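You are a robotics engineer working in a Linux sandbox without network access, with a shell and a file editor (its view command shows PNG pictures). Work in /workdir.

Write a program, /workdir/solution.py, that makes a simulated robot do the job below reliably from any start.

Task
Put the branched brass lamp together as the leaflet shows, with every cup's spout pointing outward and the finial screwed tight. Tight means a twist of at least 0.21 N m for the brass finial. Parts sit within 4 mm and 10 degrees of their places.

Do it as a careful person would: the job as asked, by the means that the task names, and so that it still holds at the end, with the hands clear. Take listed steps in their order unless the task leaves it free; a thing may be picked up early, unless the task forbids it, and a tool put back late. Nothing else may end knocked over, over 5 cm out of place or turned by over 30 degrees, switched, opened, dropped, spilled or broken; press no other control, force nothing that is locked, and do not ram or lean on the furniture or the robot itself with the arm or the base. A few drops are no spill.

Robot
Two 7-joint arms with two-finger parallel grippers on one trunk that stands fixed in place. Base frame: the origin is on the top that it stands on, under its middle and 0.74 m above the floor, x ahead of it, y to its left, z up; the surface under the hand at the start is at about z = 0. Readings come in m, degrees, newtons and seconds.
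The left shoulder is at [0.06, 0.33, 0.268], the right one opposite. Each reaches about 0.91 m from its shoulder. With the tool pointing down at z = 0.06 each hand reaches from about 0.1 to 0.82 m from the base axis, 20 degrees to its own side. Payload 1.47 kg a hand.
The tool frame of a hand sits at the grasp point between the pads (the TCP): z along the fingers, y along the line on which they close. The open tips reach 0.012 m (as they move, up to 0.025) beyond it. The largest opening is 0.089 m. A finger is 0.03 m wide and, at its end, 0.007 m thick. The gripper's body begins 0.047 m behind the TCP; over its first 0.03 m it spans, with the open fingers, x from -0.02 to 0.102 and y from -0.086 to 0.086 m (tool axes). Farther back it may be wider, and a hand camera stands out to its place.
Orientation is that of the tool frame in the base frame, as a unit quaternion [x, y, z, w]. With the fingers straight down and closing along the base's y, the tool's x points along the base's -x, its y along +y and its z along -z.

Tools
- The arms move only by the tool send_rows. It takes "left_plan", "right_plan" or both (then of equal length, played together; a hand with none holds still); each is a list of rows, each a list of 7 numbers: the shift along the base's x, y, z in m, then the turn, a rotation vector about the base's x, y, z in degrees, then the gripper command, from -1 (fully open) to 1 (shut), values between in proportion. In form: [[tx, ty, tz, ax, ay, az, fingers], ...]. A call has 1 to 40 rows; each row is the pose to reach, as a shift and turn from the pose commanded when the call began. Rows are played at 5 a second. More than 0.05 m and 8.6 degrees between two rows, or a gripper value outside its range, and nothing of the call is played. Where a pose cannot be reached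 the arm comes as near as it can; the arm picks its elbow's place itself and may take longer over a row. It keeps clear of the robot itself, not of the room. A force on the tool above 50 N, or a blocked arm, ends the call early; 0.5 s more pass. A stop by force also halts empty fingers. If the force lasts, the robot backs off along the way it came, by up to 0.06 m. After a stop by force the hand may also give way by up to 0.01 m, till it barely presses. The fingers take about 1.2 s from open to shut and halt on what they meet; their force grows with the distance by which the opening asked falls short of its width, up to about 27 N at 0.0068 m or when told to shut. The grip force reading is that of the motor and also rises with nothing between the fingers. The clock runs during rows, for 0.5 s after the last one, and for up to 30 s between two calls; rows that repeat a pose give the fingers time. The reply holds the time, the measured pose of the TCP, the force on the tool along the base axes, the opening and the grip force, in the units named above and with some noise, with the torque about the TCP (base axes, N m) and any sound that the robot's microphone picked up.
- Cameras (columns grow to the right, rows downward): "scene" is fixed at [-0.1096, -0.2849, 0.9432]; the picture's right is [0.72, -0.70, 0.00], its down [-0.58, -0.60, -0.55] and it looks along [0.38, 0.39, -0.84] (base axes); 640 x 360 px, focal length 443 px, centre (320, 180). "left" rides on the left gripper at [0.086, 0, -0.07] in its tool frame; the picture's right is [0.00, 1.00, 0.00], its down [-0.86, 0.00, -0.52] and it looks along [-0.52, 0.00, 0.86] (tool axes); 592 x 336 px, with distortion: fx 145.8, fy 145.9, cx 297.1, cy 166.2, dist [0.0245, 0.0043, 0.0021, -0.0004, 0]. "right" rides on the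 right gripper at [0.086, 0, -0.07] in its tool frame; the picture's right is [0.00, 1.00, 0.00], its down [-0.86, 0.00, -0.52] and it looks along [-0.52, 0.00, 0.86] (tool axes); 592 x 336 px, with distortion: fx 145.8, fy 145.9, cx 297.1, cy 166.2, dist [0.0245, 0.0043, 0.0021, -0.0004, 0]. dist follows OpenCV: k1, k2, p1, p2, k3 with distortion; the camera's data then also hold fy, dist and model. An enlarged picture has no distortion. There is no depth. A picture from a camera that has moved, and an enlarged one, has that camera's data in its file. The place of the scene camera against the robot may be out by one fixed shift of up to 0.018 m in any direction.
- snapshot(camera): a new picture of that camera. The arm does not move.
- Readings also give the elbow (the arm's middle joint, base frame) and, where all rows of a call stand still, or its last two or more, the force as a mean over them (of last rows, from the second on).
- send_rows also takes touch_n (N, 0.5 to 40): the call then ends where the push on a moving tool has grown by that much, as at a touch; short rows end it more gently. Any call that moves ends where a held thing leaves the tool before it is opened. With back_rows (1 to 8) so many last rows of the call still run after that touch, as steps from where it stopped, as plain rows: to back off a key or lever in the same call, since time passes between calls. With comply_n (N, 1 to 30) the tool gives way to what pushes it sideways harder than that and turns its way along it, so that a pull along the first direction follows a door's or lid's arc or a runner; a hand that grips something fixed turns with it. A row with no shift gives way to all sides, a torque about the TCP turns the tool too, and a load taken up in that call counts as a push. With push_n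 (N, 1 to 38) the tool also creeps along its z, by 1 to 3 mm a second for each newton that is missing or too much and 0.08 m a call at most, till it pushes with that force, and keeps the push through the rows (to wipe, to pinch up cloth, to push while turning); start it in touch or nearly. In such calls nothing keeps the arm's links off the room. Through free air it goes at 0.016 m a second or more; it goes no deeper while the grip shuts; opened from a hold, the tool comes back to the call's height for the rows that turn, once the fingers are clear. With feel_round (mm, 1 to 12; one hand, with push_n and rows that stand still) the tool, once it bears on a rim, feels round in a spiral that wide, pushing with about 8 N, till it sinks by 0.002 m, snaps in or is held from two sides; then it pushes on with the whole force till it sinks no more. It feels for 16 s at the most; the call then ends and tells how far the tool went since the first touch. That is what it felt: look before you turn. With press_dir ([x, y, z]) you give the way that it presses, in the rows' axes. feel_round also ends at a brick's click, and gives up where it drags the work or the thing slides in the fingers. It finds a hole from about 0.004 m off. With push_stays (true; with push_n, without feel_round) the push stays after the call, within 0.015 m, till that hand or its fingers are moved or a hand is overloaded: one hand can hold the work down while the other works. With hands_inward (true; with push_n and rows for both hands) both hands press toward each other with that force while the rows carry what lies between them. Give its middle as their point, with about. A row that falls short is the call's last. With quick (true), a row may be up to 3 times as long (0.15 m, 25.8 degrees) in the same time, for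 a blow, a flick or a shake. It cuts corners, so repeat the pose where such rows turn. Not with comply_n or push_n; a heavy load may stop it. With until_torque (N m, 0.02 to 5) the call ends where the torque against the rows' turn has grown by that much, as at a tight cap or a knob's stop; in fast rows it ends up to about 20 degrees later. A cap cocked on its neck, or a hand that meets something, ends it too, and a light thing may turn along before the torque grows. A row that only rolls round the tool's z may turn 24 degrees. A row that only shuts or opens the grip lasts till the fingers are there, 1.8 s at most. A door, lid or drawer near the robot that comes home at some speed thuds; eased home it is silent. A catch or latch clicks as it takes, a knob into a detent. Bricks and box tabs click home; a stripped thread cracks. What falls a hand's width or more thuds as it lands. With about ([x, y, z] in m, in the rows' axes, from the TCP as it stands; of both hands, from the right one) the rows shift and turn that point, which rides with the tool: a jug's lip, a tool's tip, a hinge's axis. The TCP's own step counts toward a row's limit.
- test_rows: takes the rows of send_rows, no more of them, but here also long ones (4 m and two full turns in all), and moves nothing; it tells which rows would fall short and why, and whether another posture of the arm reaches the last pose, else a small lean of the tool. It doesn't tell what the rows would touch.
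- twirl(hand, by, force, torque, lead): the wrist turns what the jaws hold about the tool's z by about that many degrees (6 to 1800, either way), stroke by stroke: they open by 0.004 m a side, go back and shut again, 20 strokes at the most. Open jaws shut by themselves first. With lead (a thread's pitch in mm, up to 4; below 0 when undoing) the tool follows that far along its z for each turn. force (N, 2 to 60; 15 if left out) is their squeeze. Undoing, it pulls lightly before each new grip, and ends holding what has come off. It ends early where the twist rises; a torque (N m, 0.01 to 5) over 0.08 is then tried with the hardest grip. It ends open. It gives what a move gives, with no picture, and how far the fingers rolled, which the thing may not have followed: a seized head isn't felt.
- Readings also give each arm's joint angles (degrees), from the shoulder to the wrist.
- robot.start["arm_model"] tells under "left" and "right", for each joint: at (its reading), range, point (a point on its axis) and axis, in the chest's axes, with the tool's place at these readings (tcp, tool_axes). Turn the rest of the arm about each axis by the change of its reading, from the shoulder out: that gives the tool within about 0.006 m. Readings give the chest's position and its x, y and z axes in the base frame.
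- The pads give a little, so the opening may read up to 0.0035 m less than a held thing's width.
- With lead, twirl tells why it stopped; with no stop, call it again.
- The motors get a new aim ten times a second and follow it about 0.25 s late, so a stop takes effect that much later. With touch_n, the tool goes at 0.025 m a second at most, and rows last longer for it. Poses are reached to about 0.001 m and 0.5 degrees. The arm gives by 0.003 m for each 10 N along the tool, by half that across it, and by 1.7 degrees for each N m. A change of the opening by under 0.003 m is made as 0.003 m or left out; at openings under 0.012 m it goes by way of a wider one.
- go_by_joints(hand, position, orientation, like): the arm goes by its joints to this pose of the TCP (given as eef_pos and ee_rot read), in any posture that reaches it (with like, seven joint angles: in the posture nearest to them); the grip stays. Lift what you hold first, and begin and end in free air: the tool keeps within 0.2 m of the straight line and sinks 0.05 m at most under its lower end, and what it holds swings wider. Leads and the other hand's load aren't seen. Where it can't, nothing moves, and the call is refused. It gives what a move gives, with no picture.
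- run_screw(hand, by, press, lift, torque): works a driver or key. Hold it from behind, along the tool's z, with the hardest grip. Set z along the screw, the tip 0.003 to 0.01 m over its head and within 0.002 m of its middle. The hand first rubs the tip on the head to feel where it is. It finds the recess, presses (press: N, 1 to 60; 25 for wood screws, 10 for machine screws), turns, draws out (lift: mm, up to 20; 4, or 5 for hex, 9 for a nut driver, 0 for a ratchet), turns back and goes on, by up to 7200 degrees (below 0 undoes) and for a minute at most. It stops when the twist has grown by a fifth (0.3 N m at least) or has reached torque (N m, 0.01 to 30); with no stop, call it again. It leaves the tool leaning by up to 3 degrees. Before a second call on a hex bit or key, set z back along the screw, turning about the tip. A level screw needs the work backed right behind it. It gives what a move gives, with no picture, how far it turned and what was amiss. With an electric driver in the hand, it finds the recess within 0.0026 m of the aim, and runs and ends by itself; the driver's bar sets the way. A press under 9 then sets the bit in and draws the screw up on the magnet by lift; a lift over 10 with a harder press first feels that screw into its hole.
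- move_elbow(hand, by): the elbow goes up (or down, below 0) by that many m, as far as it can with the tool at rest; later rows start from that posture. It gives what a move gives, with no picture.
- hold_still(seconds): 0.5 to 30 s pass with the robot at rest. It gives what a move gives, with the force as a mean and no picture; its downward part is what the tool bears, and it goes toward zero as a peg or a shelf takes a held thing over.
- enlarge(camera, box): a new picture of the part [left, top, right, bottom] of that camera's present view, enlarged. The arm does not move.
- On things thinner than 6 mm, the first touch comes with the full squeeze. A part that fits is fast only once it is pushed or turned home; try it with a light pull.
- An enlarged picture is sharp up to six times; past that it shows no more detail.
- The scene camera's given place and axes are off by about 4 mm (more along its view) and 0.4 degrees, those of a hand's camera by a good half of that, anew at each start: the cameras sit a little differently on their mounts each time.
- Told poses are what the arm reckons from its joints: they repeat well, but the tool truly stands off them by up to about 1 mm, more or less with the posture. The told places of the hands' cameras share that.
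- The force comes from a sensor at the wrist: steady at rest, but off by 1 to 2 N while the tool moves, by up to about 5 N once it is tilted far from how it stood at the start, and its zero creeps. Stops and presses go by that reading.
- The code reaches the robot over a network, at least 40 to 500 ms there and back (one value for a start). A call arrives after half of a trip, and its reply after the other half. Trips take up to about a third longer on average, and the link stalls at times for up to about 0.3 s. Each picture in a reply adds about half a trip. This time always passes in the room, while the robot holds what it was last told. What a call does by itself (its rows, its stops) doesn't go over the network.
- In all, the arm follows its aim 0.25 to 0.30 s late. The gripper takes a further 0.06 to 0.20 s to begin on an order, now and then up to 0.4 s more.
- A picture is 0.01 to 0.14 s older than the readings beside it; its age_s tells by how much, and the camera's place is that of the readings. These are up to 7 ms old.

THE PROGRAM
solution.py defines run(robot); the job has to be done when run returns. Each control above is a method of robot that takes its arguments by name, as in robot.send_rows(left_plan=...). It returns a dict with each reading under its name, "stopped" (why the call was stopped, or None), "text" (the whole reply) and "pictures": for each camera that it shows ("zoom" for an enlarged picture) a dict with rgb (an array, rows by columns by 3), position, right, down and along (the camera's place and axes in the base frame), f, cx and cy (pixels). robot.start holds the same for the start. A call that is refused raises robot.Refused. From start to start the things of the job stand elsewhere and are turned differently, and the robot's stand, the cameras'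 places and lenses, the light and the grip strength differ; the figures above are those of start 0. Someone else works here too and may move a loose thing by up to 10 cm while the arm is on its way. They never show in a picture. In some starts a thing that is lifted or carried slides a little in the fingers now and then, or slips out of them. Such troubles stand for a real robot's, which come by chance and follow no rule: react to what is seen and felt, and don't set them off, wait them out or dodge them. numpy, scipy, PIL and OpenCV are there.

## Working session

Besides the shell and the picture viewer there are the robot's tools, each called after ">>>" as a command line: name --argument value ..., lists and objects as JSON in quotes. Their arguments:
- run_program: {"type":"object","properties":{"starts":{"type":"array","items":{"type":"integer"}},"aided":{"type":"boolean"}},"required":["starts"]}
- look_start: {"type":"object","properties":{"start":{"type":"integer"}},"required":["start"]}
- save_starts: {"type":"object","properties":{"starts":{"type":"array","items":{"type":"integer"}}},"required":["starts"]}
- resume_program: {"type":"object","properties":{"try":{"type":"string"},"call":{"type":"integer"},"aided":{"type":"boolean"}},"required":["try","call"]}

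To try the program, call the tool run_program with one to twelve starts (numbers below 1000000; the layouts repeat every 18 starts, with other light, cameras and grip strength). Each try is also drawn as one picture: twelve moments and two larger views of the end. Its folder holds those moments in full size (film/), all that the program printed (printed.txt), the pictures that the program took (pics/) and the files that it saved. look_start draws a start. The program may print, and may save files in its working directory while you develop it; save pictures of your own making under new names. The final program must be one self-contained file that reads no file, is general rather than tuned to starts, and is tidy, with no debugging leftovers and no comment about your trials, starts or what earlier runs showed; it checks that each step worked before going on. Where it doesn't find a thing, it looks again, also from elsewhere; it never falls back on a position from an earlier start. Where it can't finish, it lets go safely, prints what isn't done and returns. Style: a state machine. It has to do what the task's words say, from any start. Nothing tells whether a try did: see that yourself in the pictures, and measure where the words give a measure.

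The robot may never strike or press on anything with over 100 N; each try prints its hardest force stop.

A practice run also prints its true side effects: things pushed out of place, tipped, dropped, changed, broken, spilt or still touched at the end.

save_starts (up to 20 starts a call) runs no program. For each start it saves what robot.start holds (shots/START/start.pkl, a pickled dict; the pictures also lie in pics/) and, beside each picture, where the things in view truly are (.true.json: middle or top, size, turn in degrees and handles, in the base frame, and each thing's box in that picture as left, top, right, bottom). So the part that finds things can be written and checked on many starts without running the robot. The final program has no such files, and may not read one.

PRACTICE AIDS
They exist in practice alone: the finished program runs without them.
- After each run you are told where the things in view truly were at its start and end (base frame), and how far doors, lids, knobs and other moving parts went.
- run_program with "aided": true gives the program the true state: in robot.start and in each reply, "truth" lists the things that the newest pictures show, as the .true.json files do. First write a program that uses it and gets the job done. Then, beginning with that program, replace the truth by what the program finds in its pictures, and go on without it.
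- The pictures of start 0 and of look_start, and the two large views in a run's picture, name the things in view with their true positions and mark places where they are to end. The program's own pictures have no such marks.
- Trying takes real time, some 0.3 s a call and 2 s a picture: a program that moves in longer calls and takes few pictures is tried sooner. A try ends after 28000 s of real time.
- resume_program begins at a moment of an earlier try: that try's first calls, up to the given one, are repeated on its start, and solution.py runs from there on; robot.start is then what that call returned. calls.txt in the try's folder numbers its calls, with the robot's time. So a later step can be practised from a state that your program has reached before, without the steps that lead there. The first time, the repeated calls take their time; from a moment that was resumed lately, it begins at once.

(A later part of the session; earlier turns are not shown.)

```bash
cd /workdir && cat src/70_table.py src/75_arms.py exp/state.py exp/log.py exp/e7.py dev.py
```

```text
# ---------------------------------------------------------------- what is known of the table

class Table:
    """The things on the table; the foot and the parts that are fitted to it make up the lamp."""

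    def __init__(self, shoulders):
        self.things = [Thing(POST, Pose())] + [Thing(PEDESTAL, Pose(level(p))) for p in shoulders]
        self.lamp = []

    def of(self, *kinds):
        return [thing for thing in self.things if thing.kind in kinds]

    def loose(self, *kinds):
        return [thing for thing in self.of(*kinds) if thing not in self.lamp]

    def fitted(self, *kinds):
        return [thing for thing in self.lamp if thing.kind in kinds]

    @property
    def foot(self):
        return self.lamp[0]

    def places(self, kind):
        """The poses in the lamp that are open to a part."""
        if kind.seat:
            return [Pose(self.foot.pose.p + kind.seat * UP, turn(UP, spin)) for spin in range(0, 360, 15)]
        if kind is ARM:
            poses = [self.fitted(HUB)[0].pose * hole for hole in HOLES]
        else:
            poses = [arm.pose * SOCKET for arm in self.fitted(ARM)]
        return [pose for pose in poses
                if all(np.linalg.norm(thing.pose.p - pose.p) > 0.01 for thing in self.fitted(kind))]

    def measure(self, views, thing, doubt, extra=()):
        """Fit a thing to views in which the other things may hide it."""
        others = [other.body for other in self.things if other is not thing and other.kind is not WALL]
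        result = fit(views, thing.kind.shape, thing.pose, doubt, [*others, *extra],
                     slack=0.001 * (len(views) > 1))
        TRACE('measure', thing, views, result)
        return result

    def refit(self, views, thing):
        """Correct the pose of a loose thing from views; returns whether it is still about there."""
        upright = thing.pose.tilt < 3 and thing.kind is not ARM
        doubt = spread([0.003, 0.003, 0.0007], [0.3, 0.3, 3]) if upright else spread([0.003, 0.003, 0.0015], 3)
        result = self.measure(views, thing, doubt)
        if result.found > 0.62:
            thing.pose = result.pose
        return result.found > 0.62

    def move_lamp(self, shift):
        for thing in self.lamp:
            thing.pose = thing.pose.shifted(level(shift))

    def move_hub(self, pose):
        """Give the hub a new pose; its arms and cups go with it."""
        change = pose * self.fitted(HUB)[0].pose.inv()
        for thing in self.fitted(HUB, ARM, CUP):
            thing.pose = change * thing.pose

    def spots(self, space, thing, R):
        """Poses at which a part, turned so or about the vertical from that, has free floor near where it is now."""
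        edges = np.vstack([tray.points for tray in self.of(*TRAYS)])
        low, high = edges.min(0), edges.max(0)
        grid = corners(np.arange(low[0] - 0.08, high[0], 0.01), np.arange(low[1], high[1], 0.01), [0])
        room = cKDTree(level(space.points[space.points[:, 2] < 0.1])).query(grid)[0]
        away = np.linalg.norm(level(grid - self.foot.pose.p), axis=1)
        merit = np.minimum(room, 0.075) - 0.03 * np.linalg.norm(level(grid - thing.middle), axis=1)
        merit[(room < 0.03) | (away < 0.19)] = -1
        points = thing.kind.cloud @ R.T
        centre = level(R @ thing.kind.shape.middle) + points[:, 2].min() * UP
        poses = []
        for _ in range(8):
            spot = grid[merit.argmax()]
            if merit.max() > 0:
                spot = spot + space.floor(spot) * UP
                poses += [Pose(spot - centre, R).turned(turn(UP, spin), spot) for spin in range(0, 360, 30)]
            merit[np.linalg.norm(level(grid - spot), axis=1) < 0.06] = -1
        return [pose for pose in poses if space.tree.query(pose(thing.kind.cloud[::5]))[0].min() > 0.02]


class Arms:
    """Both hands. One works at a time, while the other waits at its side."""

    def __init__(self, link):
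        self.hands = [Hand(link, name) for name in ('left', 'right')]
        self.table = Table([hand.chain.point[0] for hand in self.hands])
        self.rest = {hand: stances(hand, [Pose([0.36, 0.6 * hand.side, 0.4], facing(40 * hand.side))])[0]
                     for hand in self.hands}

    def other(self, hand):
        return self.hands[hand is self.hands[0]]

    def space(self, hand, without=None):
        other = self.other(hand)
        balls = other.balls(self.rest[other].joints)[0]
        upper_arm = np.linspace(other.chain.point[0], balls[0], 5)
        return Space(hand, [thing for thing in self.table.things if thing is not without],
                     np.vstack([upper_arm, balls, self.rest[other].pose.p]))

    def travel(self, hand, goal, like=None):
        """Up, across by the joints and down to a pose, no higher than is needed for plenty of room."""
        start, space = hand.pose, self.space(hand)
        joints, reached = hand.chain.solve([goal], None if like is None else [like])
        if not reached[0]:
            raise Trouble(f'the {hand.name} hand cannot reach its goal')
        heights = max(start.p[2], goal.p[2]) + 0.03 * np.arange(-12, 12)
        best = (0.002, None)
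        for z, (top, first), (over, last) in zip(heights, space.ladder(start, hand.joints, heights),
                                                 space.ladder(goal, joints[0], heights)):
            if best[0] > 0.024 or z < heights[12] or z > 0.5:
                continue
            drawn_in = np.r_[(first[0] + last[0]) / 2, -25, 0, 110, 0, 95, (first[6] + last[6]) / 2]
            for postures in ([last], [drawn_in, last]):
                room = space.passage([first, *postures])
                if room > best[0] + 0.001 and best[0] <= 0.024:
                    best = (room, (top, postures, over))
        if not best[1]:
            raise Trouble(f'there is no free way for the {hand.name} hand')
        top, postures, over = best[1]
        if top.p[2] > start.p[2] + 0.003:
            hand.glide(top)
        for posture in postures:
            hand.swing_to(posture)
        if over.p[2] > goal.p[2] + 0.003:
            hand.glide(goal)

    def park(self, hand):
        if np.abs(hand.joints - self.rest[hand].joints).max() > 10:
            self.travel(hand, self.rest[hand].pose)

    def send(self, hand, goal, like=None):
        self.park(self.other(hand))
        self.travel(hand, goal, like)

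    def photograph(self, hand, round_number):
        """Views of a hand's half of the table, from other places in each round, and the box that they show."""
        dx, dy, z, wide = [(0, 0, 0.38, 0.72), (0.06, -0.15, 0.38, 0.8), (0.03, 0.1, 0.42, 0.85)][round_number % 3]
        box = np.array([(0.02, 0.68), sorted((-0.12 * hand.side, wide * hand.side)), (0, 0.07)])
        views = []
        for x, y in [(0.414, 0.5), (0.214, 0.5), (0.214, 0.14), (0.414, 0.14)]:
            self.send(hand, Pose([x + dx, (y + dy) * hand.side, z], facing(0)))
            views.append(hand.look(corners(*box), 3.3))
        return views, box[:, 0], box[:, 1]




KINDS = {k.name: k for k in [FOOT, *LEAFLET_ORDER, HOLDER, LEAFLET, WALL, POST, PEDESTAL, ROD_TIP]}
KINDS.update({'tray0': TRAYS[0], 'tray1': TRAYS[1]})
_NAMES = {v: k for k, v in KINDS.items()}
def _P(p): return None if p is None else (p.p.tolist(), p.R.tolist())
def dump_state(job, state):
    T = job.table
    every = list(dict.fromkeys(T.things + [t for t in [job.thing] + [h.held for h in job.arms.hands] if t]))
    ix = lambda t: None if t is None else every.index(t)
    plain = lambda o: {k: v for k, v in vars(o).items() if isinstance(v, (int, float, bool, str))}
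    return dict(state=state, every=[(_NAMES[t.kind], _P(t.pose)) for t in every], things=[ix(t) for t in T.things], lamp=[ix(t) for t in T.lamp],
                thing=ix(job.thing), hand=job.arms.hands.index(job.hand), job=plain(job),
                stance=job.stance and (_P(job.stance.pose), job.stance.joints.tolist(), float(job.stance.price)),
                hands=[dict(mount=_P(h.mount), bias=h.bias.tolist(), opening=h.opening, held=ix(h.held), grasp=_P(h.grasp), joints=h.joints.tolist()) for h in job.arms.hands])
def load_state(job, d):
    every = [Thing(KINDS[k], Pose(*p)) for k, p in d['every']]
    at = lambda i: None if i is None else every[i]
    job.table.things = [every[i] for i in d['things']]; job.table.lamp = [every[i] for i in d['lamp']]
    job.thing = at(d['thing']); job.hand = job.arms.hands[d['hand']]; vars(job).update(d['job'])
    job.stance = d['stance'] and Stance(Pose(*d['stance'][0]), np.array(d['stance'][1]), d['stance'][2], 0)
    for h, e in zip(job.arms.hands, d['hands']):
        h.mount = Pose(*e['mount']); h.bias = np.array(e['bias']); h.opening = e['opening']; h.held = at(e['held']); h.grasp = e['grasp'] and Pose(*e['grasp'])
    return getattr(job, d['state'])


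import builtins, pickle, time
np.set_printoptions(precision=4, suppress=True, linewidth=200)
_LOG = open('log.txt', 'w')
_VIEWS, _LINK, _STATES, _CALLS = [], [], [], [0]
STOP = lambda job, state: False
def log(*a): builtins.print(('%6.1f #%d' % (_LINK[0].readings['time'], _CALLS[0])) if _LINK else '', *a, file=_LOG, flush=True)
def print(*a): log('PRINT', *a); builtins.print(*a)
def mm(v): return np.round(np.asarray(v) * 1e3, 1)
def rv(R): return np.round(Rotation.from_matrix(R).as_rotvec(degrees=True), 1)
_call = Link.__call__
def _logged_call(self, control, **k):
    if not _LINK: _LINK.append(self)
    _CALLS[0] += 1
    r = _call(self, control, **k)
    h = k.get('hand') or ('left' if 'left_plan' in k else 'right')
    if r.get('stopped') or 'push_n' in k or control in ('twirl', 'hold_still') or 'sound' in r:
        log('   call', control, {a: b for a, b in k.items() if 'plan' not in a and a not in ('like', 'position', 'orientation')}, mm(r[h + '_eef_pos']), 'F', r[h + '_ft_force'], 'M', r[h + '_moment'], 'w', r[h + '_width'],
            '|', (r.get('stopped') or '').replace('the force on the tool changed by as much as was asked', 'TOUCH').split('; the commanded')[0].replace('stopped in ', '').replace(' (left hand)', '').replace(' (right hand)', ''),
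            {a: b for a, b in r.items() if not a.startswith(('left', 'right', 'chest', 'stopped')) and a not in ('text', 'stopped', 'time', 'pictures', 'truth')} or '')
    return r
Link.__call__ = _logged_call
_look = Hand.look
def _logged_look(self, points, *a, **k):
    v = _look(self, points, *a, **k)
    n = len(_VIEWS); v.number = n
    cv2.imwrite('v%03d.png' % n, v.rgb[:, :, ::-1])
    _VIEWS.append(dict(f=v.f, centre=v.centre, tool=(v.tool.p, v.tool.R), mount=(self.mount.p, self.mount.R), hand=self.name, width=self.width,
                       held=self.held and (self.held.kind.name, _P(self.grasp)), fits=[],
                       time=self.link.readings['time'], truth=self.link.readings.get('truth'), joints=self.joints))
    return v
Hand.look = _logged_look
class _Stop(Exception): pass
_CPU = [time.process_time()]
def TRACE(what, *a):
    if what == 'state':
        job, state = a
        if not _STATES: pickle.dump({k: v for k, v in job.hand.link.readings.items()}, open('start.pkl', 'wb'))
        _STATES.append((_CALLS[0], dump_state(job, state.__name__)))
        pickle.dump(_STATES, open('states.pkl', 'wb')); pickle.dump(_VIEWS, open('views.pkl', 'wb'))
        extra = ''
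        if state.__name__ in ('pick', 'thread', 'plug'):
            s = job.stance; extra = 'price %.1f lean %.0f az %.0f q %s' % (s.price, np.degrees(np.arcsin(-s.pose.R[2, 0])), s.pose.yaw, np.round(s.joints))
        if state.__name__ == 'pick': extra += ' at %s tilt %.0f' % (mm(job.thing.middle), job.thing.pose.tilt)
        log('STATE', state.__name__, job.hand.name, job.thing and job.thing.kind.name, len(job.table.lamp), 'cpu %.1f' % (time.process_time() - _CPU[0]), extra); _CPU[0] = time.process_time()
        if STOP(job, state.__name__): raise _Stop
    elif what == 'measure':
        thing, views, r = a
        for v in views: _VIEWS[v.number]['fits'].append((_NAMES[thing.kind], _P(r.pose)))
        m = thing.kind.shape.middle
        log('   fit', thing.kind.name, [v.number for v in views], 'found %.2f n %d' % (r.found, r.count), mm(r.pose(m)), 'moved', mm(r.pose(m) - thing.pose(m)), rv(r.pose.R @ thing.pose.R.T))
    elif what == 'regard':
        h, v, r = a
        _VIEWS[v.number]['fits'].append((h.held.kind.name, _P(r.pose)))
        g = v.tool.inv() * r.pose; k = h.held.kind
        log('   regard', k.name, v.number, 'found %.2f n %d' % (r.found, r.count), 'grip', mm(g(k.grip)), 'moved', mm(g(k.grip) - h.grasp(k.grip)), rv(g.R @ h.grasp.R.T), 'w', mm(h.width))
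    elif what == 'find':
        best = max(a[1], default=(0, ''))
        if best[0] > 0.6: log('   find %.2f' % a[0], best, mm(a[2].middle), 'tilt %.0f yaw %.0f' % (a[2].pose.tilt, a[2].pose.yaw))
    elif what in ('entry', 'round', 'seated'):
        job, place, short = a; h = job.hand
        log('  ', what, 'off', mm(h.load.p - place.p), rv(h.load.R @ place.R.T), 'short', mm(short), 'F', h.read('ft_force'), 'M', h.read('moment'))
    else: log('  ', what, *a)
_run = run
RESUME = None
def run(robot):
    try:
        if RESUME:
            import base64
            calls, start, state = pickle.loads(base64.b64decode(RESUME))
            class R:
                def __getattr__(self, k): return getattr(robot, k)
            r = R(); r.start = {**start, **{k: v for k, v in robot.start.items() if k != 'pictures'}}
            _CALLS[0] = calls
            job = Job(r); job.run(load_state(job, state))
        else: _run(robot)
    except _Stop: pass
    finally: pickle.dump(_VIEWS, open('views.pkl', 'wb'))
_run2 = run
def run(robot):
    foot = [t for t in robot.start['truth'] if 'foot' in t['name']][0]['centre']
    if abs(foot[1] - 0.094) < 0.002:
        Job.to_do = property(lambda self: [k for k in lacking(LEAFLET_ORDER, self.table.lamp) if k not in (ARM, CUP)])
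    _run2(robot)
import glob,os,sys,time
for _f in sorted(glob.glob('/workdir/src/[0-9]*.py')): exec(compile(open(_f).read(),_f,'exec'))
import pickle
exec(open('/workdir/exp/state.py').read())
TRACE=lambda *a:None
from mont import mont
np.set_printoptions(precision=4,suppress=True,linewidth=200)
def load(run,name='log.pkl'): return pickle.load(open(glob.glob(f'/workdir/runs/{run}*')[0]+'/'+name,'rb'))
def told(pic):
    return Pose(pic['position'],Rotation.from_matrix(np.array([pic['right'],pic['down'],pic['along']]).T).as_matrix())
def draw(view,items,im=None,gain=1.3,up=1,others=()):
    if im is None:
        im=np.clip(view.rgb[:,:,::-1]*float(gain),0,255).astype(np.uint8)
        if up!=1: im=cv2.resize(im,None,fx=up,fy=up,interpolation=cv2.INTER_CUBIC)
    for shape,pose in items:
        e=Edges(view,shape,pose,0.001,others)
        ok=(e.strength*np.exp(-.5*(e.offset/1.3)**2)).max(1)>.2 if len(e.points) else []
        for p,k in zip(e.pixels,ok):
            cv2.circle(im,tuple(int(x) for x in np.round(((p+.5)*up-.5)*16)),16,(255,255,0) if k else (0,0,255),-1,cv2.LINE_AA,4)
    return im
def ortho(view,o,ex,ey,xr,yr,res=0.0001,grid=0.005,gain=1.0):
    xs=np.arange(xr[0],xr[1],res); ys=np.arange(yr[1],yr[0],-res)
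    P=np.array(o)+xs[None,:,None]*np.array(ex)+ys[:,None,None]*np.array(ey)
    uv=view.project(P)[0].astype(np.float32)
    im=cv2.remap(np.clip(view.rgb[:,:,::-1]*float(gain),0,255).astype(np.uint8),uv,None,cv2.INTER_CUBIC)
    if grid:
        ov=im.copy()
        for x in np.arange(np.ceil(xr[0]/grid),xr[1]/grid)*grid:
            u=int(round((x-xr[0])/res)); cv2.line(ov,(u,0),(u,im.shape[0]),(255,255,255),1)
            for I in (im,ov): cv2.putText(I,'%d'%round(x*1e3),(u+1,12),0,.35,(0,255,255),1)
        for y in np.arange(np.ceil(yr[0]/grid),yr[1]/grid)*grid:
            v=int(round((yr[1]-y)/res)); cv2.line(ov,(0,v),(im.shape[1],v),(255,255,255),1)
            for I in (im,ov): cv2.putText(I,'%d'%round(y*1e3),(1,v-2),0,.35,(0,255,255),1)
        im=cv2.addWeighted(im,.7,ov,.3,0)
    return im
def toolpose(l,h=None):
    h=h or l['hand']; return Pose(l['r'][h+'_eef_pos'],Rotation.from_quat(l['r'][h+'_ee_rot']).as_matrix())
from scipy.optimize import least_squares
def shapefit(make,v0,obs,prior=1.0,rounds=3,free=None,reach=0.0015):
    """obs: list of (views, pose, doubt or None, key); fits shape parameters and poses."""
    v=np.array(v0,float); v0=v.copy(); poses=[o[1] for o in obs]
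    for rd in range(rounds):
        rows=[]
        for i,(views,_,D,key) in enumerate(obs):
            sh=make(v,key); shs=[make(v+0.05*np.eye(len(v))[j],key) for j in range(len(v))]
            if D is not None and rd==0: poses[i]=fit(views,sh,poses[i],D).pose
            for w in views:
                e=Edges(w,sh,poses[i],reach,count=500)
                if not len(e.points): continue
                def pts(s):
                    en=poses[i](s.points[sh.edges[e.edge]]); return en[:,0]+e.share[:,None]*(en[:,1]-en[:,0])
                Js=np.array([((pts(s)-e.points)*e.pull).sum(1)/0.05 for s in shs]).T
                Jp=np.zeros((len(Js),6*len(obs)))
                if D is not None: Jp[:,6*i:6*i+6]=np.c_[e.pull,np.cross(e.points-poses[i](sh.middle),e.pull)]@D
                rows.append((np.c_[Js*prior,Jp],e.offset,e.strength))
        J=np.vstack([r[0] for r in rows]); off=np.vstack([r[1] for r in rows]); st=np.vstack([r[2] for r in rows])**2
        x=np.zeros(J.shape[1]); x0=np.r_[(v-v0)/prior,np.zeros(6*len(obs))]
        for wd in np.geomspace(4 if rd==0 else 2,1.2,15):
            miss=off-(J@x)[:,None]; W=st*np.exp(-.5*(miss/wd)**2); W/=W.sum(1,keepdims=True)+.1
            x+=np.linalg.solve(.25/wd**2*(J.T*W.sum(1))@J+np.eye(len(x)),.25/wd**2*(W*miss).sum(1)@J-(x+x0))
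        for i,(views,_,D,key) in enumerate(obs):
            if D is not None:
                s=D@x[len(v)+6*i:len(v)+6*i+6]; poses[i]=poses[i].turned(Rotation.from_rotvec(s[3:]).as_matrix(),poses[i](make(v,key).middle)).shifted(s[:3])
        v=v+x[:len(v)]*prior
    print('rms',np.sqrt((W*miss**2).sum()/W.sum()),'inl',(W.sum(1)>.3).mean())
    return v,poses
def calib(ls):
    o=[]
    for l in ls:
        v=View(l['pic'],MOUNT); f=fit([v],fingers(l['r'][l['hand']+'_width']),Pose(),spread([.003,.003,.005],[.1,.1,.2],MOUNT.R),tries=100)
        C=MOUNT.inv()*f.pose.inv()*MOUNT; print('calib',l['hand'],l['tag'],C.p*1e3,Rotation.from_matrix(C.R).as_rotvec(degrees=True),round(f.found,2),f.count); o.append(C)
    return o
def views(run,start=None):
    d=glob.glob(f'/workdir/runs/{run}*' if start is None else f'/workdir/runs/{run}_start{start}')[0]
    out=[]
    for n,l in enumerate(pickle.load(open(d+'/views.pkl','rb'))):
        tool=Pose(*l['tool']); v=View(cv2.imread(d+'/v%03d.png'%n)[:,:,::-1].copy(),l['f'],l['centre'],tool,Pose(*l['mount']),l['width'])
        v.load=[(KINDS[l['held'][0]].shape,tool*Pose(*l['held'][1]))] if l.get('held') else []; v.info=l; v.number=n; out.append(v)
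    return out
def truths(s):
    import json
    d={}
    for f in glob.glob(f'/workdir/shots/{s%18}/pics/*.true.json'):
        for t in json.load(open(f))['things']: d[(t['name'],tuple(t['centre']))]=t
    return list(d.values())
def calibrated(run,s,rot=False):
    V=views(run,s); F=np.array([t for t in truths(s) if 'foot' in t['name']][0]['centre'])*[1,1,0]
    for k in (0,8):
        v=V[k]; w=v.info['width']; keep=v.fingers; v.fingers=[]
        f=fit([v],fingers(w),v.tool,spread([.003,.003,.005],[.1,.1,.3],v.camera.R),tries=100); v.fingers=keep
        mount=f.pose.inv()*v.camera; A=[];b=[]
        for u in V[k+5:k+8]:
            u.camera=u.tool*mount
            g=fit([u],FOOT.shape,Pose(F),spread(.004,[.5,.5,0]))
            A.append(np.c_[np.eye(3),np.cross(g.pose.p-u.tool.p,u.tool.R.T).T]); b.append(g.pose.p)
        A=np.vstack(A+[np.c_[np.zeros((3,3)),np.eye(3)*.1]]); b=np.concatenate(b+[np.zeros(3)])
        x=np.linalg.lstsq(A,b,rcond=None)[0]
        if rot: mount=mount.turned(Rotation.from_rotvec(x[3:]).as_matrix(),np.zeros(3))
        for u in V[k:k+8]: u.camera=u.tool*mount
    return V,F
def rundir(run,s): return glob.glob(f'/workdir/runs/{run}*_start{s}')[0]
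class FakeRobot:
    Refused=KeyError
    def __init__(self,start): self.start=start
def offline(run,s,k=-1):
    d=rundir(run,s); job=Job(FakeRobot(pickle.load(open(d+'/start.pkl','rb'))))
    st=pickle.load(open(d+'/states.pkl','rb')); state=load_state(job,st[k][1]); return job,state
def mm(v): return np.round(np.asarray(v)*1e3,1)
def put(hand,joints):
    p,R=hand.chain.forward(joints)[:2]; r=hand.link.readings; hand.bias=np.zeros(3)
    r[hand.name+'_joint angles']=list(joints); r[hand.name+'_eef_pos']=p[0]; r[hand.name+'_ee_rot']=Rotation.from_matrix(R[0]).as_quat()
```

```bash
cd /workdir && tail -n 60 runs/013_start9/log.txt | cut -c1-700; echo ======; tail -n 50 runs/013_start7/log.txt | cut -c1-700
```

```text
right_mean force: [0.35, -0.81, 0.02]
right_moment: [0.08, -0.01, 0.0]
right_width: 0.048
right_grip_force: 0.1
right_joint angles: [29.9, 1.2, 26.8, 111.2, -0.9, 67.4, 152.4]
right_elbow: [0.0941, -0.283, 0.56]
chest position: [0.0, -0.0002, 0.268]
chest axes: [[1.0, 0.0, 0.0], [0.0, 1.0, 0.0], [0.0, 0.0, 1.0]]
fingers rolled: 900.0
strokes: 6
1063.2 #700    call twirl {'hand': 'right', 'by': 1800, 'force': 20, 'torque': 0.3, 'lead': 1.25} [327.   71.  254.6] F [-0.1, -0.1, 0.5] M [0.01, -0.04, -0.01] w 0.048 | the twist at the wrist rose to the torque asked for {'fingers rolled': 362.0, 'strokes': 5}
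1063.2 #700    twirl time: 1063.2
left_eef_pos: [0.3601, 0.5992, 0.3994]
left_ee_rot: [0.94, 0.342, -0.002, 0.001]
left_ft_force: [-0.3, -0.4, 0.1]
left_mean force: [-0.18, -0.34, 0.22]
left_moment: [0.05, -0.02, -0.02]
left_width: 0.0352
left_grip_force: 0.0
left_joint angles: [-39.9, -12.8, -1.7, 102.1, -0.4, 90.9, -1.6]
left_elbow: [0.0491, 0.3219, 0.5649]
right_eef_pos: [0.327, 0.071, 0.2546]
right_ee_rot: [0.874, 0.486, 0.006, 0.0]
right_ft_force: [-0.1, -0.1, 0.5]
right_mean force: [-0.12, -0.03, 0.42]
right_moment: [0.01, -0.04, -0.01]
right_width: 0.048
right_grip_force: 0.0
right_joint angles: [28.2, 1.0, 28.5, 111.6, -0.9, 66.9, -1.1]
right_elbow: [0.094, -0.2839, 0.56]
chest position: [0.0, -0.0002, 0.268]
chest axes: [[1.0, 0.0, 0.0], [0.0, 1.0, 0.0], [0.0, 0.0, 1.0]]
fingers rolled: 362.0
strokes: 5
stopped: the twist at the wrist rose to the torque asked for
1076.3 #701    call twirl {'hand': 'right', 'by': 1800, 'force': 20, 'torque': 0.3, 'lead': 1.25} [326.8  70.8 254.4] F [0.1, -0.5, 0.6] M [0.06, -0.01, 0.0] w 0.048 | the twist at the wrist rose to the torque asked for {'fingers rolled': 0.0, 'strokes': 2}
1076.3 #701    twirl time: 1076.3
left_eef_pos: [0.3601, 0.5992, 0.3994]
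left_ee_rot: [0.94, 0.342, -0.002, 0.001]
left_ft_force: [-0.1, -0.3, 0.1]
left_mean force: [-0.14, -0.31, 0.19]
left_moment: [0.04, 0.0, -0.03]
left_width: 0.0352
left_grip_force: 0.0
left_joint angles: [-39.9, -12.8, -1.7, 102.1, -0.4, 90.9, -1.6]
left_elbow: [0.0491, 0.3219, 0.5649]
right_eef_pos: [0.3268, 0.0708, 0.2544]
right_ee_rot: [0.888, 0.459, 0.005, 0.001]
right_ft_force: [0.1, -0.5, 0.6]
right_mean force: [0.2, -0.29, 0.54]
right_moment: [0.06, -0.01, 0.0]
right_width: 0.048
right_grip_force: 0.1
right_joint angles: [28.3, 1.1, 28.4, 111.6, -1.0, 66.9, 2.4]
right_elbow: [0.094, -0.2839, 0.56]
chest position: [0.0, -0.0002, 0.268]
chest axes: [[1.0, 0.0, 0.0], [0.0, 1.0, 0.0], [0.0, 0.0, 1.0]]
fingers rolled: 0.0
strokes: 2
stopped: the twist at the wrist rose to the torque asked for
======
 589.0 #311    call twirl {'hand': 'right', 'by': 1800, 'force': 20, 'torque': 0.3, 'lead': 1.25} [356.5  93.1 254.2] F [-0.2, 1.1, 0.4] M [-0.16, -0.04, -0.02] w 0.048 | the twist at the wrist rose to the torque asked for {'fingers rolled': 363.0, 'strokes': 5}
 589.0 #311    twirl time: 589.0
left_eef_pos: [0.3612, 0.5992, 0.4001]
left_ee_rot: [0.94, 0.34, 0.0, -0.001]
left_ft_force: [-0.9, 0.4, 0.0]
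left_mean force: [-0.88, 0.42, -0.06]
left_moment: [-0.05, -0.16, 0.01]
left_width: 0.0352
left_grip_force: 0.1
left_joint angles: [-40.5, -12.7, -1.0, 102.1, -0.3, 90.7, -1.7]
left_elbow: [0.0488, 0.322, 0.565]
right_eef_pos: [0.3565, 0.0931, 0.2542]
right_ee_rot: [0.887, 0.463, 0.012, 0.0]
right_ft_force: [-0.2, 1.1, 0.4]
right_mean force: [-0.21, 0.96, 0.34]
right_moment: [-0.16, -0.04, -0.02]
right_width: 0.048
right_grip_force: 0.1
right_joint angles: [29.7, 7.9, 27.3, 104.3, -4.8, 67.5, 3.3]
right_elbow: [0.1232, -0.266, 0.552]
chest position: [-0.0, 0.0001, 0.2679]
chest axes: [[1.0, 0.0, 0.0], [0.0, 1.0, 0.0], [0.0, 0.0, 1.0]]
fingers rolled: 363.0
strokes: 5
stopped: the twist at the wrist rose to the torque asked for
 601.5 #312    call twirl {'hand': 'right', 'by': 1800, 'force': 20, 'torque': 0.3, 'lead': 1.25} [356.7  93.3 254. ] F [-0.3, 0.8, 0.7] M [-0.12, -0.05, -0.02] w 0.048 | the twist at the wrist rose to the torque asked for {'fingers rolled': 1.0, 'strokes': 2}
 601.5 #312    twirl time: 601.5
left_eef_pos: [0.3612, 0.5992, 0.4002]
left_ee_rot: [0.94, 0.34, 0.0, -0.001]
left_ft_force: [-1.0, 0.3, -0.1]
left_mean force: [-0.83, 0.43, -0.09]
left_moment: [-0.03, -0.17, 0.0]
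left_width: 0.0352
left_grip_force: 0.1
left_joint angles: [-40.5, -12.7, -1.0, 102.1, -0.3, 90.7, -1.7]
left_elbow: [0.0488, 0.322, 0.565]
right_eef_pos: [0.3567, 0.0933, 0.254]
right_ee_rot: [0.894, 0.449, 0.012, 0.001]
right_ft_force: [-0.3, 0.8, 0.7]
right_mean force: [-0.19, 1.02, 0.59]
right_moment: [-0.12, -0.05, -0.02]
right_width: 0.048
right_grip_force: 0.0
right_joint angles: [29.8, 8.0, 27.1, 104.2, -4.7, 67.6, 5.2]
right_elbow: [0.1238, -0.2662, 0.5522]
chest position: [-0.0, 0.0001, 0.2679]
chest axes: [[1.0, 0.0, 0.0], [0.0, 1.0, 0.0], [0.0, 0.0, 1.0]]
fingers rolled: 1.0
strokes: 2
stopped: the twist at the wrist rose to the torque asked for
```

View /workdir/runs/013_start9/film.png

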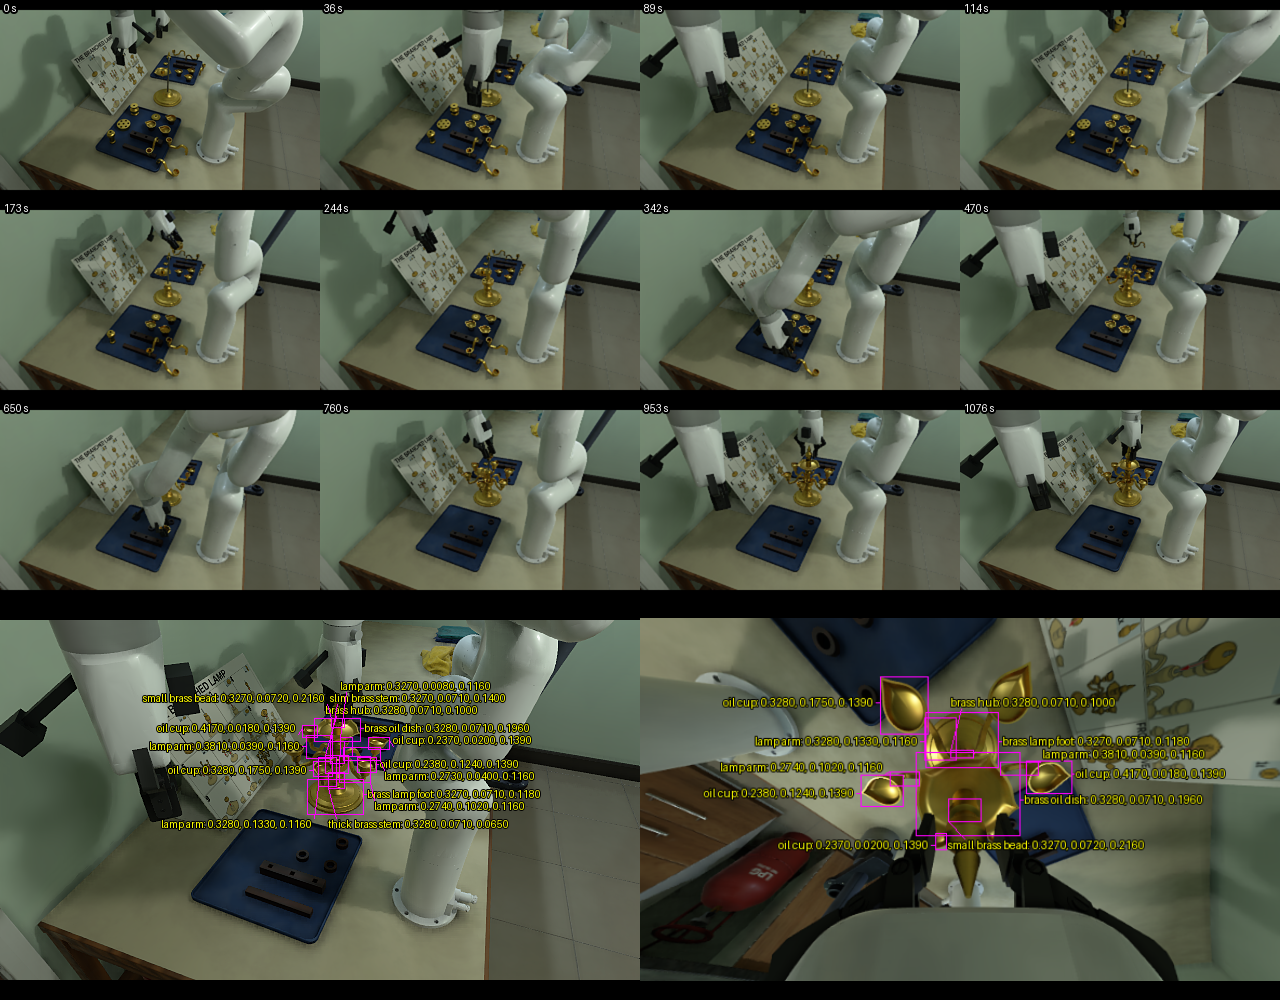

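```bash
cd /workdir && for s in 9 7; do grep -E '^ *[0-9]+\.[0-9] #' runs/013_start$s/log.txt | grep -v 'twirl time' | tail -n 22 | cut -c1-330; echo; done; ls runs/013_start9 | grep -v '^v[0-9]'
```

```text
 854.0 #672    call send_rows {'touch_n': 3} [326.8  70.5 235. ] F [0.3, -0.7, 0.8] M [0.07, 0.04, 0.01] w 0.0285 | row 3: TOUCH 
 854.0 #672    seated off [ 0.  -0.2  0. ] [-0.1  0.   0. ] short 0.2 F [ 0.3 -0.7  0.8] M [0.07 0.04 0.01]
 854.0 #672 STATE let_go right bead 18 cpu 0.2 
 857.3 #675    fit bead [111] found 0.93 n 149 [327.   71.1 215.2] moved [-0.1  0.4  0. ] [0.  0.  0.3]
 857.3 #675 STATE choose right bead 19 cpu 0.1 
 857.3 #675 STATE pick right finial 19 cpu 0.3 price 0.9 lean 0 az -30 q [  1.   6.   0. 147.   0.  26.  32.] at [ 440.9 -320.    32.6] tilt 0
 863.5 #679    fit finial [112] found 0.92 n 107 [ 440.6 -316.    32.7] moved [-0.4  4.   0.1] [ 0. -0.  0.]
 863.5 #679    fit tray [112] found 0.89 n 196 [ 353.3 -221.1   13.3] moved [-0.6  1.8  0.5] [ 0.2 -0.1  0.1]
 870.9 #684    regard finial 113 found 0.92 n 131 grip [-0.4  0.1 14.7] moved [-0.4  0.1 -1. ] [-0.1 -0.8 -0. ] w 31.4
 870.9 #684 STATE carry right finial 19 cpu 0.2 
 877.0 #687 STATE thread right finial 19 cpu 0.2 price 0.0 lean -1 az 75 q [ 56.   1.  -0. 112.   0.  67. -19.]
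 879.1 #690    regard finial 114 found 0.87 n 129 grip [-0.4  0.  14.8] moved [-0.1 -0.   0.1] [-0.   0.5  0.7] w 31.4
 881.0 #693    regard finial 115 found 0.89 n 131 grip [-0.4  0.1 14.8] moved [ 0.  0. -0.] [-0.  -0.1  0.5] w 31.4
 881.0 #693    fit tip of the rod [114, 115] found 0.69 n 99 [327.2  71.  220. ] moved [ 0.1  0.1 -1.2] [-0. -0.  0.]
 885.3 #696    call send_rows {'touch_n': 2.5} [327.1  71.1 263.7] F [0.1, -0.3, -1.3] M [0.05, 0.0, 0.0] w 0.0314 | row 5: TOUCH 
 886.5 #697    call send_rows {'touch_n': 2.5} [327.1  71.1 263.6] F [0.2, -0.6, -1.2] M [0.09, 0.01, 0.0] w 0.0314 | row 3: TOUCH 
 886.5 #697    entry off [ 0.2 -0.2  8.9] [ 0.1 -0.2 -0. ] short 2.9 F [ 0.2 -0.6 -1.2] M [0.09 0.01 0.  ]
 886.5 #697 STATE screw right finial 19 cpu 0.2 
 952.5 #698    call twirl {'hand': 'right', 'by': 1800, 'force': 20, 'torque': 0.3, 'lead': 1.25} [326.6  70.8 259.4] F [0.4, -0.7, 0.4] M [0.09, 0.04, 0.01] w 0.048 |  {'fingers rolled': 1070.0, 'strokes': 7}
1016.5 #699    call twirl {'hand': 'right', 'by': 1800, 'force': 20, 'torque': 0.3, 'lead': 1.25} [326.7  71.  255.7] F [0.1, -0.5, 0.4] M [0.08, -0.01, 0.0] w 0.048 |  {'fingers rolled': 900.0, 'strokes': 6}
1063.2 #700    call twirl {'hand': 'right', 'by': 1800, 'force': 20, 'torque': 0.3, 'lead': 1.25} [327.   71.  254.6] F [-0.1, -0.1, 0.5] M [0.01, -0.04, -0.01] w 0.048 | the twist at the wrist rose to the torque asked for {'fingers rolled': 362.0, 'strokes': 5}
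1076.3 #701    call twirl {'hand': 'right', 'by': 1800, 'force': 20, 'torque': 0.3, 'lead': 1.25} [326.8  70.8 254.4] F [0.1, -0.5, 0.6] M [0.06, -0.01, 0.0] w 0.048 | the twist at the wrist rose to the torque asked for {'fingers rolled': 0.0, 'strokes': 2}

 387.5 #286    regard finial 41 found 0.95 n 132 grip [-0.6  0.  14.6] moved [-0.3  0.  -1. ] [-0.1 -0.6 -0.2] w 31.7
 387.5 #286 STATE carry right finial 7 cpu 0.4 
 392.2 #288 STATE thread right finial 7 cpu 0.2 price 0.0 lean -1 az 75 q [ 55.   7.  -0. 104.   0.  69. -20.]
 393.4 #291    regard finial 42 found 0.89 n 132 grip [-0.6 -0.  14.7] moved [-0.  -0.1  0.1] [-0.1  0.2 -0. ] w 31.7
 395.3 #294    regard finial 43 found 0.89 n 132 grip [-0.1 -0.  14.1] moved [ 0.5  0.  -0.6] [-0.  -1.1 -0.6] w 31.7
 395.3 #294    fit tip of the rod [42, 43] found 0.63 n 104 [355.8  92.  219.3] moved [ 0.5 -0.2 -1.8] [ 0. -0. -0.]
 395.3 #294 PRINT thread: the rod is not where it was
 395.3 #294 STATE recover right finial 7 cpu 0.3 
 397.5 #295    call hold_still {'seconds': 1} [391.7  53.2 293. ] F [-0.6, 0.9, -1.6] M [-0.14, -0.09, -0.01] w 0.0317 |  
 400.9 #296 STATE carry right finial 7 cpu 0.0 
 403.5 #298 STATE thread right finial 7 cpu 0.1 price 0.0 lean -1 az 74 q [ 55.   7.   0. 105.   1.  67. -19.]
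 404.8 #301    regard finial 44 found 0.89 n 131 grip [-0.1 -0.  14.2] moved [0.  0.  0.1] [0.  0.1 0.1] w 31.7
 406.6 #304    regard finial 45 found 0.89 n 131 grip [-0.4  0.  14.4] moved [-0.3  0.   0.2] [-0.   0.3  0.3] w 31.7
 406.6 #304    fit tip of the rod [44, 45] found 0.69 n 102 [355.8  92.2 219.6] moved [ 0.5 -0.1 -1.5] [0. 0. 0.]
 411.0 #307    call send_rows {'touch_n': 2.5} [356.1  92.9 262.8] F [-0.6, 0.3, -1.4] M [-0.05, -0.08, -0.01] w 0.0317 | row 5: TOUCH 
 412.2 #308    call send_rows {'touch_n': 2.5} [356.2  93.  263.2] F [-0.6, 0.3, -1.9] M [-0.04, -0.09, -0.02] w 0.0317 | row 3: TOUCH 
 412.2 #308    entry off [-0.4  0.   9.9] [-0.1 -0.  -0.1] short 3.9 F [-0.6  0.3 -1.9] M [-0.04 -0.09 -0.02]
 412.2 #308 STATE screw right finial 7 cpu 0.2 
 479.2 #309    call twirl {'hand': 'right', 'by': 1800, 'force': 20, 'torque': 0.3, 'lead': 1.25} [356.7  93.1 259.9] F [-0.5, 0.7, 0.0] M [-0.1, -0.07, -0.02] w 0.048 |  {'fingers rolled': 1070.0, 'strokes': 7}
 542.6 #310    call twirl {'hand': 'right', 'by': 1800, 'force': 20, 'torque': 0.3, 'lead': 1.25} [356.   94.1 256.1] F [0.3, 0.9, 0.6] M [-0.13, 0.05, -0.02] w 0.048 |  {'fingers rolled': 900.0, 'strokes': 6}
 589.0 #311    call twirl {'hand': 'right', 'by': 1800, 'force': 20, 'torque': 0.3, 'lead': 1.25} [356.5  93.1 254.2] F [-0.2, 1.1, 0.4] M [-0.16, -0.04, -0.02] w 0.048 | the twist at the wrist rose to the torque asked for {'fingers rolled': 363.0, 'strokes': 5}
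 601.5 #312    call twirl {'hand': 'right', 'by': 1800, 'force': 20, 'torque': 0.3, 'lead': 1.25} [356.7  93.3 254. ] F [-0.3, 0.8, 0.7] M [-0.12, -0.05, -0.02] w 0.048 | the twist at the wrist rose to the torque asked for {'fingers rolled': 1.0, 'strokes': 2}

calls.txt
film
film.png
log.txt
pics
printed.txt
solution.py
start.pkl
states.pkl
views.pkl
```

```bash
cd /workdir && grep -E '^ *[0-9]+\.[0-9] #' runs/013_start7/log.txt | grep -n -B14 -A8 'PRINT' | cut -c1-260; tail -n 30 runs/013_start9/printed.txt | cut -c1-600
```

```text
125- 370.5 #274    seated off [ 0.6  0.1 -0.1] [-0.1 -0.1 -0.1] short 0.1 F [-0.5  0.1  0.9] M [-0.05 -0.04 -0.01]
126- 370.5 #274 STATE let_go right bead 6 cpu 0.3 
127- 373.8 #277    fit bead [39] found 0.99 n 150 [355.6  92.4 215.4] moved [-0.2  0.1  0.9] [ 0.   0.  -0.4]
128- 373.8 #277 STATE choose right bead 7 cpu 0.1 
129- 373.8 #277 STATE pick right finial 7 cpu 0.5 price 0.9 lean 0 az -30 q [  6.   6.   0. 147.   1.  26.  36.] at [ 439.5 -289.6   32.8] tilt 0
130- 380.0 #281    fit finial [40] found 0.95 n 112 [ 438.9 -284.7   32.8] moved [-0.6  4.9  0. ] [-0.  0.  0.]
131- 380.0 #281    fit tray [40] found 0.91 n 151 [ 337.7 -205.2   13.7] moved [-0.3  2.2  1.1] [ 0.3 -0.1 -0.1]
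132- 380.0 #281    fit arm [40] found 1.00 n 141 [ 517.8 -220.8    7.7] moved [ 0.   1.9 -0.8] [ 0.   0.5 -0.5]
133- 387.5 #286    regard finial 41 found 0.95 n 132 grip [-0.6  0.  14.6] moved [-0.3  0.  -1. ] [-0.1 -0.6 -0.2] w 31.7
134- 387.5 #286 STATE carry right finial 7 cpu 0.4 
135- 392.2 #288 STATE thread right finial 7 cpu 0.2 price 0.0 lean -1 az 75 q [ 55.   7.  -0. 104.   0.  69. -20.]
136- 393.4 #291    regard finial 42 found 0.89 n 132 grip [-0.6 -0.  14.7] moved [-0.  -0.1  0.1] [-0.1  0.2 -0. ] w 31.7
137- 395.3 #294    regard finial 43 found 0.89 n 132 grip [-0.1 -0.  14.1] moved [ 0.5  0.  -0.6] [-0.  -1.1 -0.6] w 31.7
138- 395.3 #294    fit tip of the rod [42, 43] found 0.63 n 104 [355.8  92.  219.3] moved [ 0.5 -0.2 -1.8] [ 0. -0. -0.]
139: 395.3 #294 PRINT thread: the rod is not where it was
140- 395.3 #294 STATE recover right finial 7 cpu 0.3 
141- 397.5 #295    call hold_still {'seconds': 1} [391.7  53.2 293. ] F [-0.6, 0.9, -1.6] M [-0.14, -0.09, -0.01] w 0.0317 |  
142- 400.9 #296 STATE carry right finial 7 cpu 0.0 
143- 403.5 #298 STATE thread right finial 7 cpu 0.1 price 0.0 lean -1 az 74 q [ 55.   7.   0. 105.   1.  67. -19.]
144- 404.8 #301    regard finial 44 found 0.89 n 131 grip [-0.1 -0.  14.2] moved [0.  0.  0.1] [0.  0.1 0.1] w 31.7
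145- 406.6 #304    regard finial 45 found 0.89 n 131 grip [-0.4  0.  14.4] moved [-0.3  0.   0.2] [-0.   0.3  0.3] w 31.7
146- 406.6 #304    fit tip of the rod [44, 45] found 0.69 n 102 [355.8  92.2 219.6] moved [ 0.5 -0.1 -1.5] [0. 0. 0.]
147- 411.0 #307    call send_rows {'touch_n': 2.5} [356.1  92.9 262.8] F [-0.6, 0.3, -1.4] M [-0.05, -0.08, -0.01] w 0.0317 | row 5: TOUCH 
```

```bash
cd /workdir && grep -E '^ *[0-9]+\.[0-9] #' runs/013_start4/log.txt | grep -B12 -A6 'PRINT' | cut -c1-250 | head -120
```

```text
 133.4 #105    fit tray [10] found 0.95 n 162 [293.2 311.9  12.1] moved [-0.8  2.2 -0.7] [-0.4 -0.1  0.2]
 133.4 #105    fit hub [10] found 0.99 n 201 [380.  297.8  12.8] moved [-2.1  2.9 -0. ] [-0.1  0.1 -0. ]
 143.8 #110    regard thick stem 11 found 0.98 n 118 grip [-0.6  0.1 14.7] moved [-0.6  0.1  0.4] [ 0.6 -0.4  1. ] w 39.4
 143.8 #110 STATE carry left thick stem 1 cpu 0.6 
 150.8 #113 STATE thread left thick stem 1 cpu 0.3 price 1.0 lean 40 az 1 q [ 35.  25.   2. 113.  23.  76.  26.]
 152.3 #116    regard thick stem 12 found 0.93 n 122 grip [ 0.3  0.3 15.7] moved [1.  0.2 1. ] [ 1.7 -1.2 -1.5] w 39.4
 155.3 #119    regard thick stem 13 found 0.97 n 119 grip [ 0.3  0.2 15.5] moved [-0.1 -0.1 -0.2] [ 0.7 -1.  -0.4] w 39.4
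 155.3 #119    fit tip of the rod [12, 13] found 0.86 n 181 [309.5  17.9 217.2] moved [-1.6  0.9 -3.4] [-0. -0.  0.]
 161.5 #122    entry off [ -0.3   0.3 190.8] [-0.3 -0.1  0. ] short 0.8 F [-0.3  0.  -4.1] M [-0.01 -0.02 -0.01]
 171.6 #124    call send_rows {'touch_n': 3} [317.9  18.4  75.5] F [0.0, 0.2, -3.8] M [-0.01, -0.04, -0.02] w 0.0394 | row 4: TOUCH 
 173.0 #125    call send_rows {'touch_n': 3} [317.9  18.5  75.5] F [0.3, 0.2, -3.6] M [0.0, -0.06, -0.02] w 0.0394 | row 3: TOUCH 
 173.0 #125    seated off [-0.4  0.2  3.3] [-0.3 -0.1  0. ] short 0.8 F [ 0.3  0.2 -3.6] M [ 0.   -0.06 -0.02]
 173.0 #125 PRINT thread: the thick stem does not go home
 173.0 #125 STATE recover left thick stem 1 cpu 0.3 
 174.9 #126    call hold_still {'seconds': 1} [ 360.8 -599.1  399.5] F [0.3, 0.2, -0.1] M [-0.04, 0.04, 0.01] w 0.0887 |  
 178.6 #127 STATE carry left thick stem 1 cpu 0.0 
 182.4 #129 STATE thread left thick stem 1 cpu 0.3 price 1.5 lean 37 az -16 q [ 39.  26.   2. 110.  18.  78.  17.]
 183.9 #132    regard thick stem 14 found 0.97 n 121 grip [ 0.2  0.2 15.6] moved [-0.   0.1  0.1] [-0.2 -0.1 -0.2] w 39.4
 187.1 #135    regard thick stem 15 found 0.98 n 122 grip [ 0.3  0.3 15.5] moved [ 0.1  0.  -0.1] [-0.2 -0.1 -0.3] w 39.4
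--
 378.6 #234 STATE let_go right arm 4 cpu 0.7 
 382.6 #237    fit arm [32] found 0.94 n 176 [351.5 -27.7 117.6] moved [ 0.7 -0.7  0. ] [ 1.2  1.5 -0. ]
 382.6 #237 STATE choose right arm 5 cpu 0.1 
 382.6 #237 STATE pick left arm 5 cpu 0.4 price 1.0 lean 20 az 21 q [68. 46.  7. 82. 21. 46. 81.] at [ 173.2 -307.9   31.2] tilt 6
 404.6 #247    fit arm [33] found 0.93 n 184 [ 175.6 -307.8   31.9] moved [2.4 0.1 0.7] [ 0.1 -0.  -0. ]
 404.6 #247    fit tray [33] found 0.92 n 76 [ 285.4 -249.7   13. ] moved [ 2.7 -0.3  0.3] [-0.1 -0.1 -0.1]
 414.4 #252    regard arm 34 found 0.97 n 188 grip [-7.4 -0.  15.9] moved [ 0.1 -0.  -0.1] [0.  0.2 0. ] w 22.8
 414.4 #252 STATE carry left arm 5 cpu 0.8 
 419.9 #254 STATE plug left arm 5 cpu 0.2 price 0.2 lean 20 az -15 q [ 54.  17.   1. 108.  13.  71.  33.]
 419.9 #258    fit foot [35] found 0.95 n 88 [310.3  17.5 117.9] moved [ 2.7  0.  -0.2] [-0.1  0.1 -0. ]
 424.4 #261    regard arm 36 found 0.43 n 190 grip [-6.3 -0.  17.3] moved [ 1.1 -0.   1.4] [0.  5.2 0.5] w 23.5
 424.4 #261    regard arm 36 found 0.42 n 190 grip [-6.3 -0.  17.5] moved [ 1.1 -0.   1.5] [0.  5.8 0.6] w 23.5
 424.4 #261 PRINT plug: the arm is not seen in the fingers
 424.4 #261 STATE recover left arm 5 cpu 0.4 
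 427.6 #262    call hold_still {'seconds': 1} [ 360.4 -599.6  399.7] F [0.8, 0.4, -0.4] M [-0.07, 0.13, 0.01] w 0.034 |  
 431.3 #263 STATE carry left arm 5 cpu 0.0 
 434.0 #265 STATE plug left arm 5 cpu 0.2 price 0.2 lean 20 az -15 q [ 53.  17.   1. 108.  13.  71.  33.]
 434.0 #269    fit foot [37] found 0.95 n 88 [310.4  17.4 118. ] moved [ 0.3  0.  -0.1] [-0.1  0.1 -0. ]
 438.3 #272    regard arm 38 found 0.47 n 190 grip [-6.5 -0.1 17.5] moved [ 1.  -0.   1.6] [1.  5.4 2. ] w 23.5
 438.3 #272    regard arm 38 found 0.41 n 187 grip [-5.4 -0.1 16.7] moved [ 2.  -0.1  0.7] [-2.1  6.1 -6.7] w 23.5
 438.3 #272 PRINT plug: the arm is not seen in the fingers
 438.3 #272 STATE recover left arm 5 cpu 0.4 
 441.6 #273    call hold_still {'seconds': 1} [ 360.4 -599.6  399.7] F [0.8, 0.3, -0.5] M [-0.06, 0.13, 0.01] w 0.034 |  
 445.2 #274 STATE carry left arm 5 cpu 0.0 
 448.0 #276 STATE plug left arm 5 cpu 0.2 price 0.2 lean 20 az -15 q [ 53.  17.   1. 107.  13.  71.  33.]
 448.0 #280    fit foot [39] found 0.97 n 90 [310.3  17.6 118. ] moved [ 0.1  0.3 -0.1] [-0.1  0.1 -0. ]
 452.4 #283    regard arm 40 found 0.43 n 188 grip [-6.6 -0.  17.7] moved [ 0.8 -0.   1.7] [-0.3  5.3  0.4] w 23.5
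 452.4 #283    regard arm 40 found 0.46 n 189 grip [-5.9 -0.1 17.1] moved [ 1.6 -0.   1.2] [2.7 6.  5. ] w 23.5
 452.4 #283 PRINT plug: the arm is not seen in the fingers
 452.4 #283 STATE recover left arm 5 cpu 0.4 
 455.6 #284    call hold_still {'seconds': 1} [ 360.4 -599.6  399.7] F [0.9, 0.3, -0.6] M [-0.05, 0.14, 0.01] w 0.034 |  
 459.3 #285 STATE carry left arm 5 cpu 0.0 
 462.1 #287 STATE plug left arm 5 cpu 0.1 price 0.2 lean 20 az -15 q [ 53.  17.   1. 108.  13.  71.  33.]
 462.1 #291    fit foot [41] found 0.93 n 91 [310.2  17.5 118. ] moved [ 0.1  0.  -0.1] [-0.1  0.1 -0. ]
 466.4 #294    regard arm 42 found 0.46 n 190 grip [-6.6 -0.  17.6] moved [ 0.8 -0.   1.6] [0.7 5.5 1.2] w 23.5
 466.4 #294    regard arm 42 found 0.42 n 186 grip [-6.5 -0.1 17.6] moved [ 0.9 -0.1  1.6] [-2.7  6.  -7.2] w 23.5
 466.4 #294 PRINT plug: the arm is not seen in the fingers
 466.4 #294 STATE recover left arm 5 cpu 0.4 
 469.6 #295    call hold_still {'seconds': 1} [ 360.4 -599.6  399.7] F [1.0, 0.5, -0.6] M [-0.08, 0.16, 0.01] w 0.034 |  
 473.3 #296 STATE carry left arm 5 cpu 0.0 
 476.1 #298 STATE plug left arm 5 cpu 0.2 price 0.2 lean 20 az -15 q [ 53.  17.   1. 108.  13.  71.  33.]
 476.1 #302    fit foot [43] found 0.97 n 90 [310.2  17.5 118.1] moved [ 0.2  0.2 -0. ] [-0.1  0.1 -0. ]
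 480.5 #305    regard arm 44 found 0.46 n 188 grip [-6.7 -0.  17.6] moved [ 0.7 -0.   1.7] [0.1 5.3 0.6] w 23.5
 480.5 #305    regard arm 44 found 0.46 n 189 grip [-6.5 -0.1 17.5] moved [ 0.9 -0.1  1.6] [0.  6.  0.4] w 23.5
 480.5 #305 PRINT plug: the arm is not seen in the fingers
```

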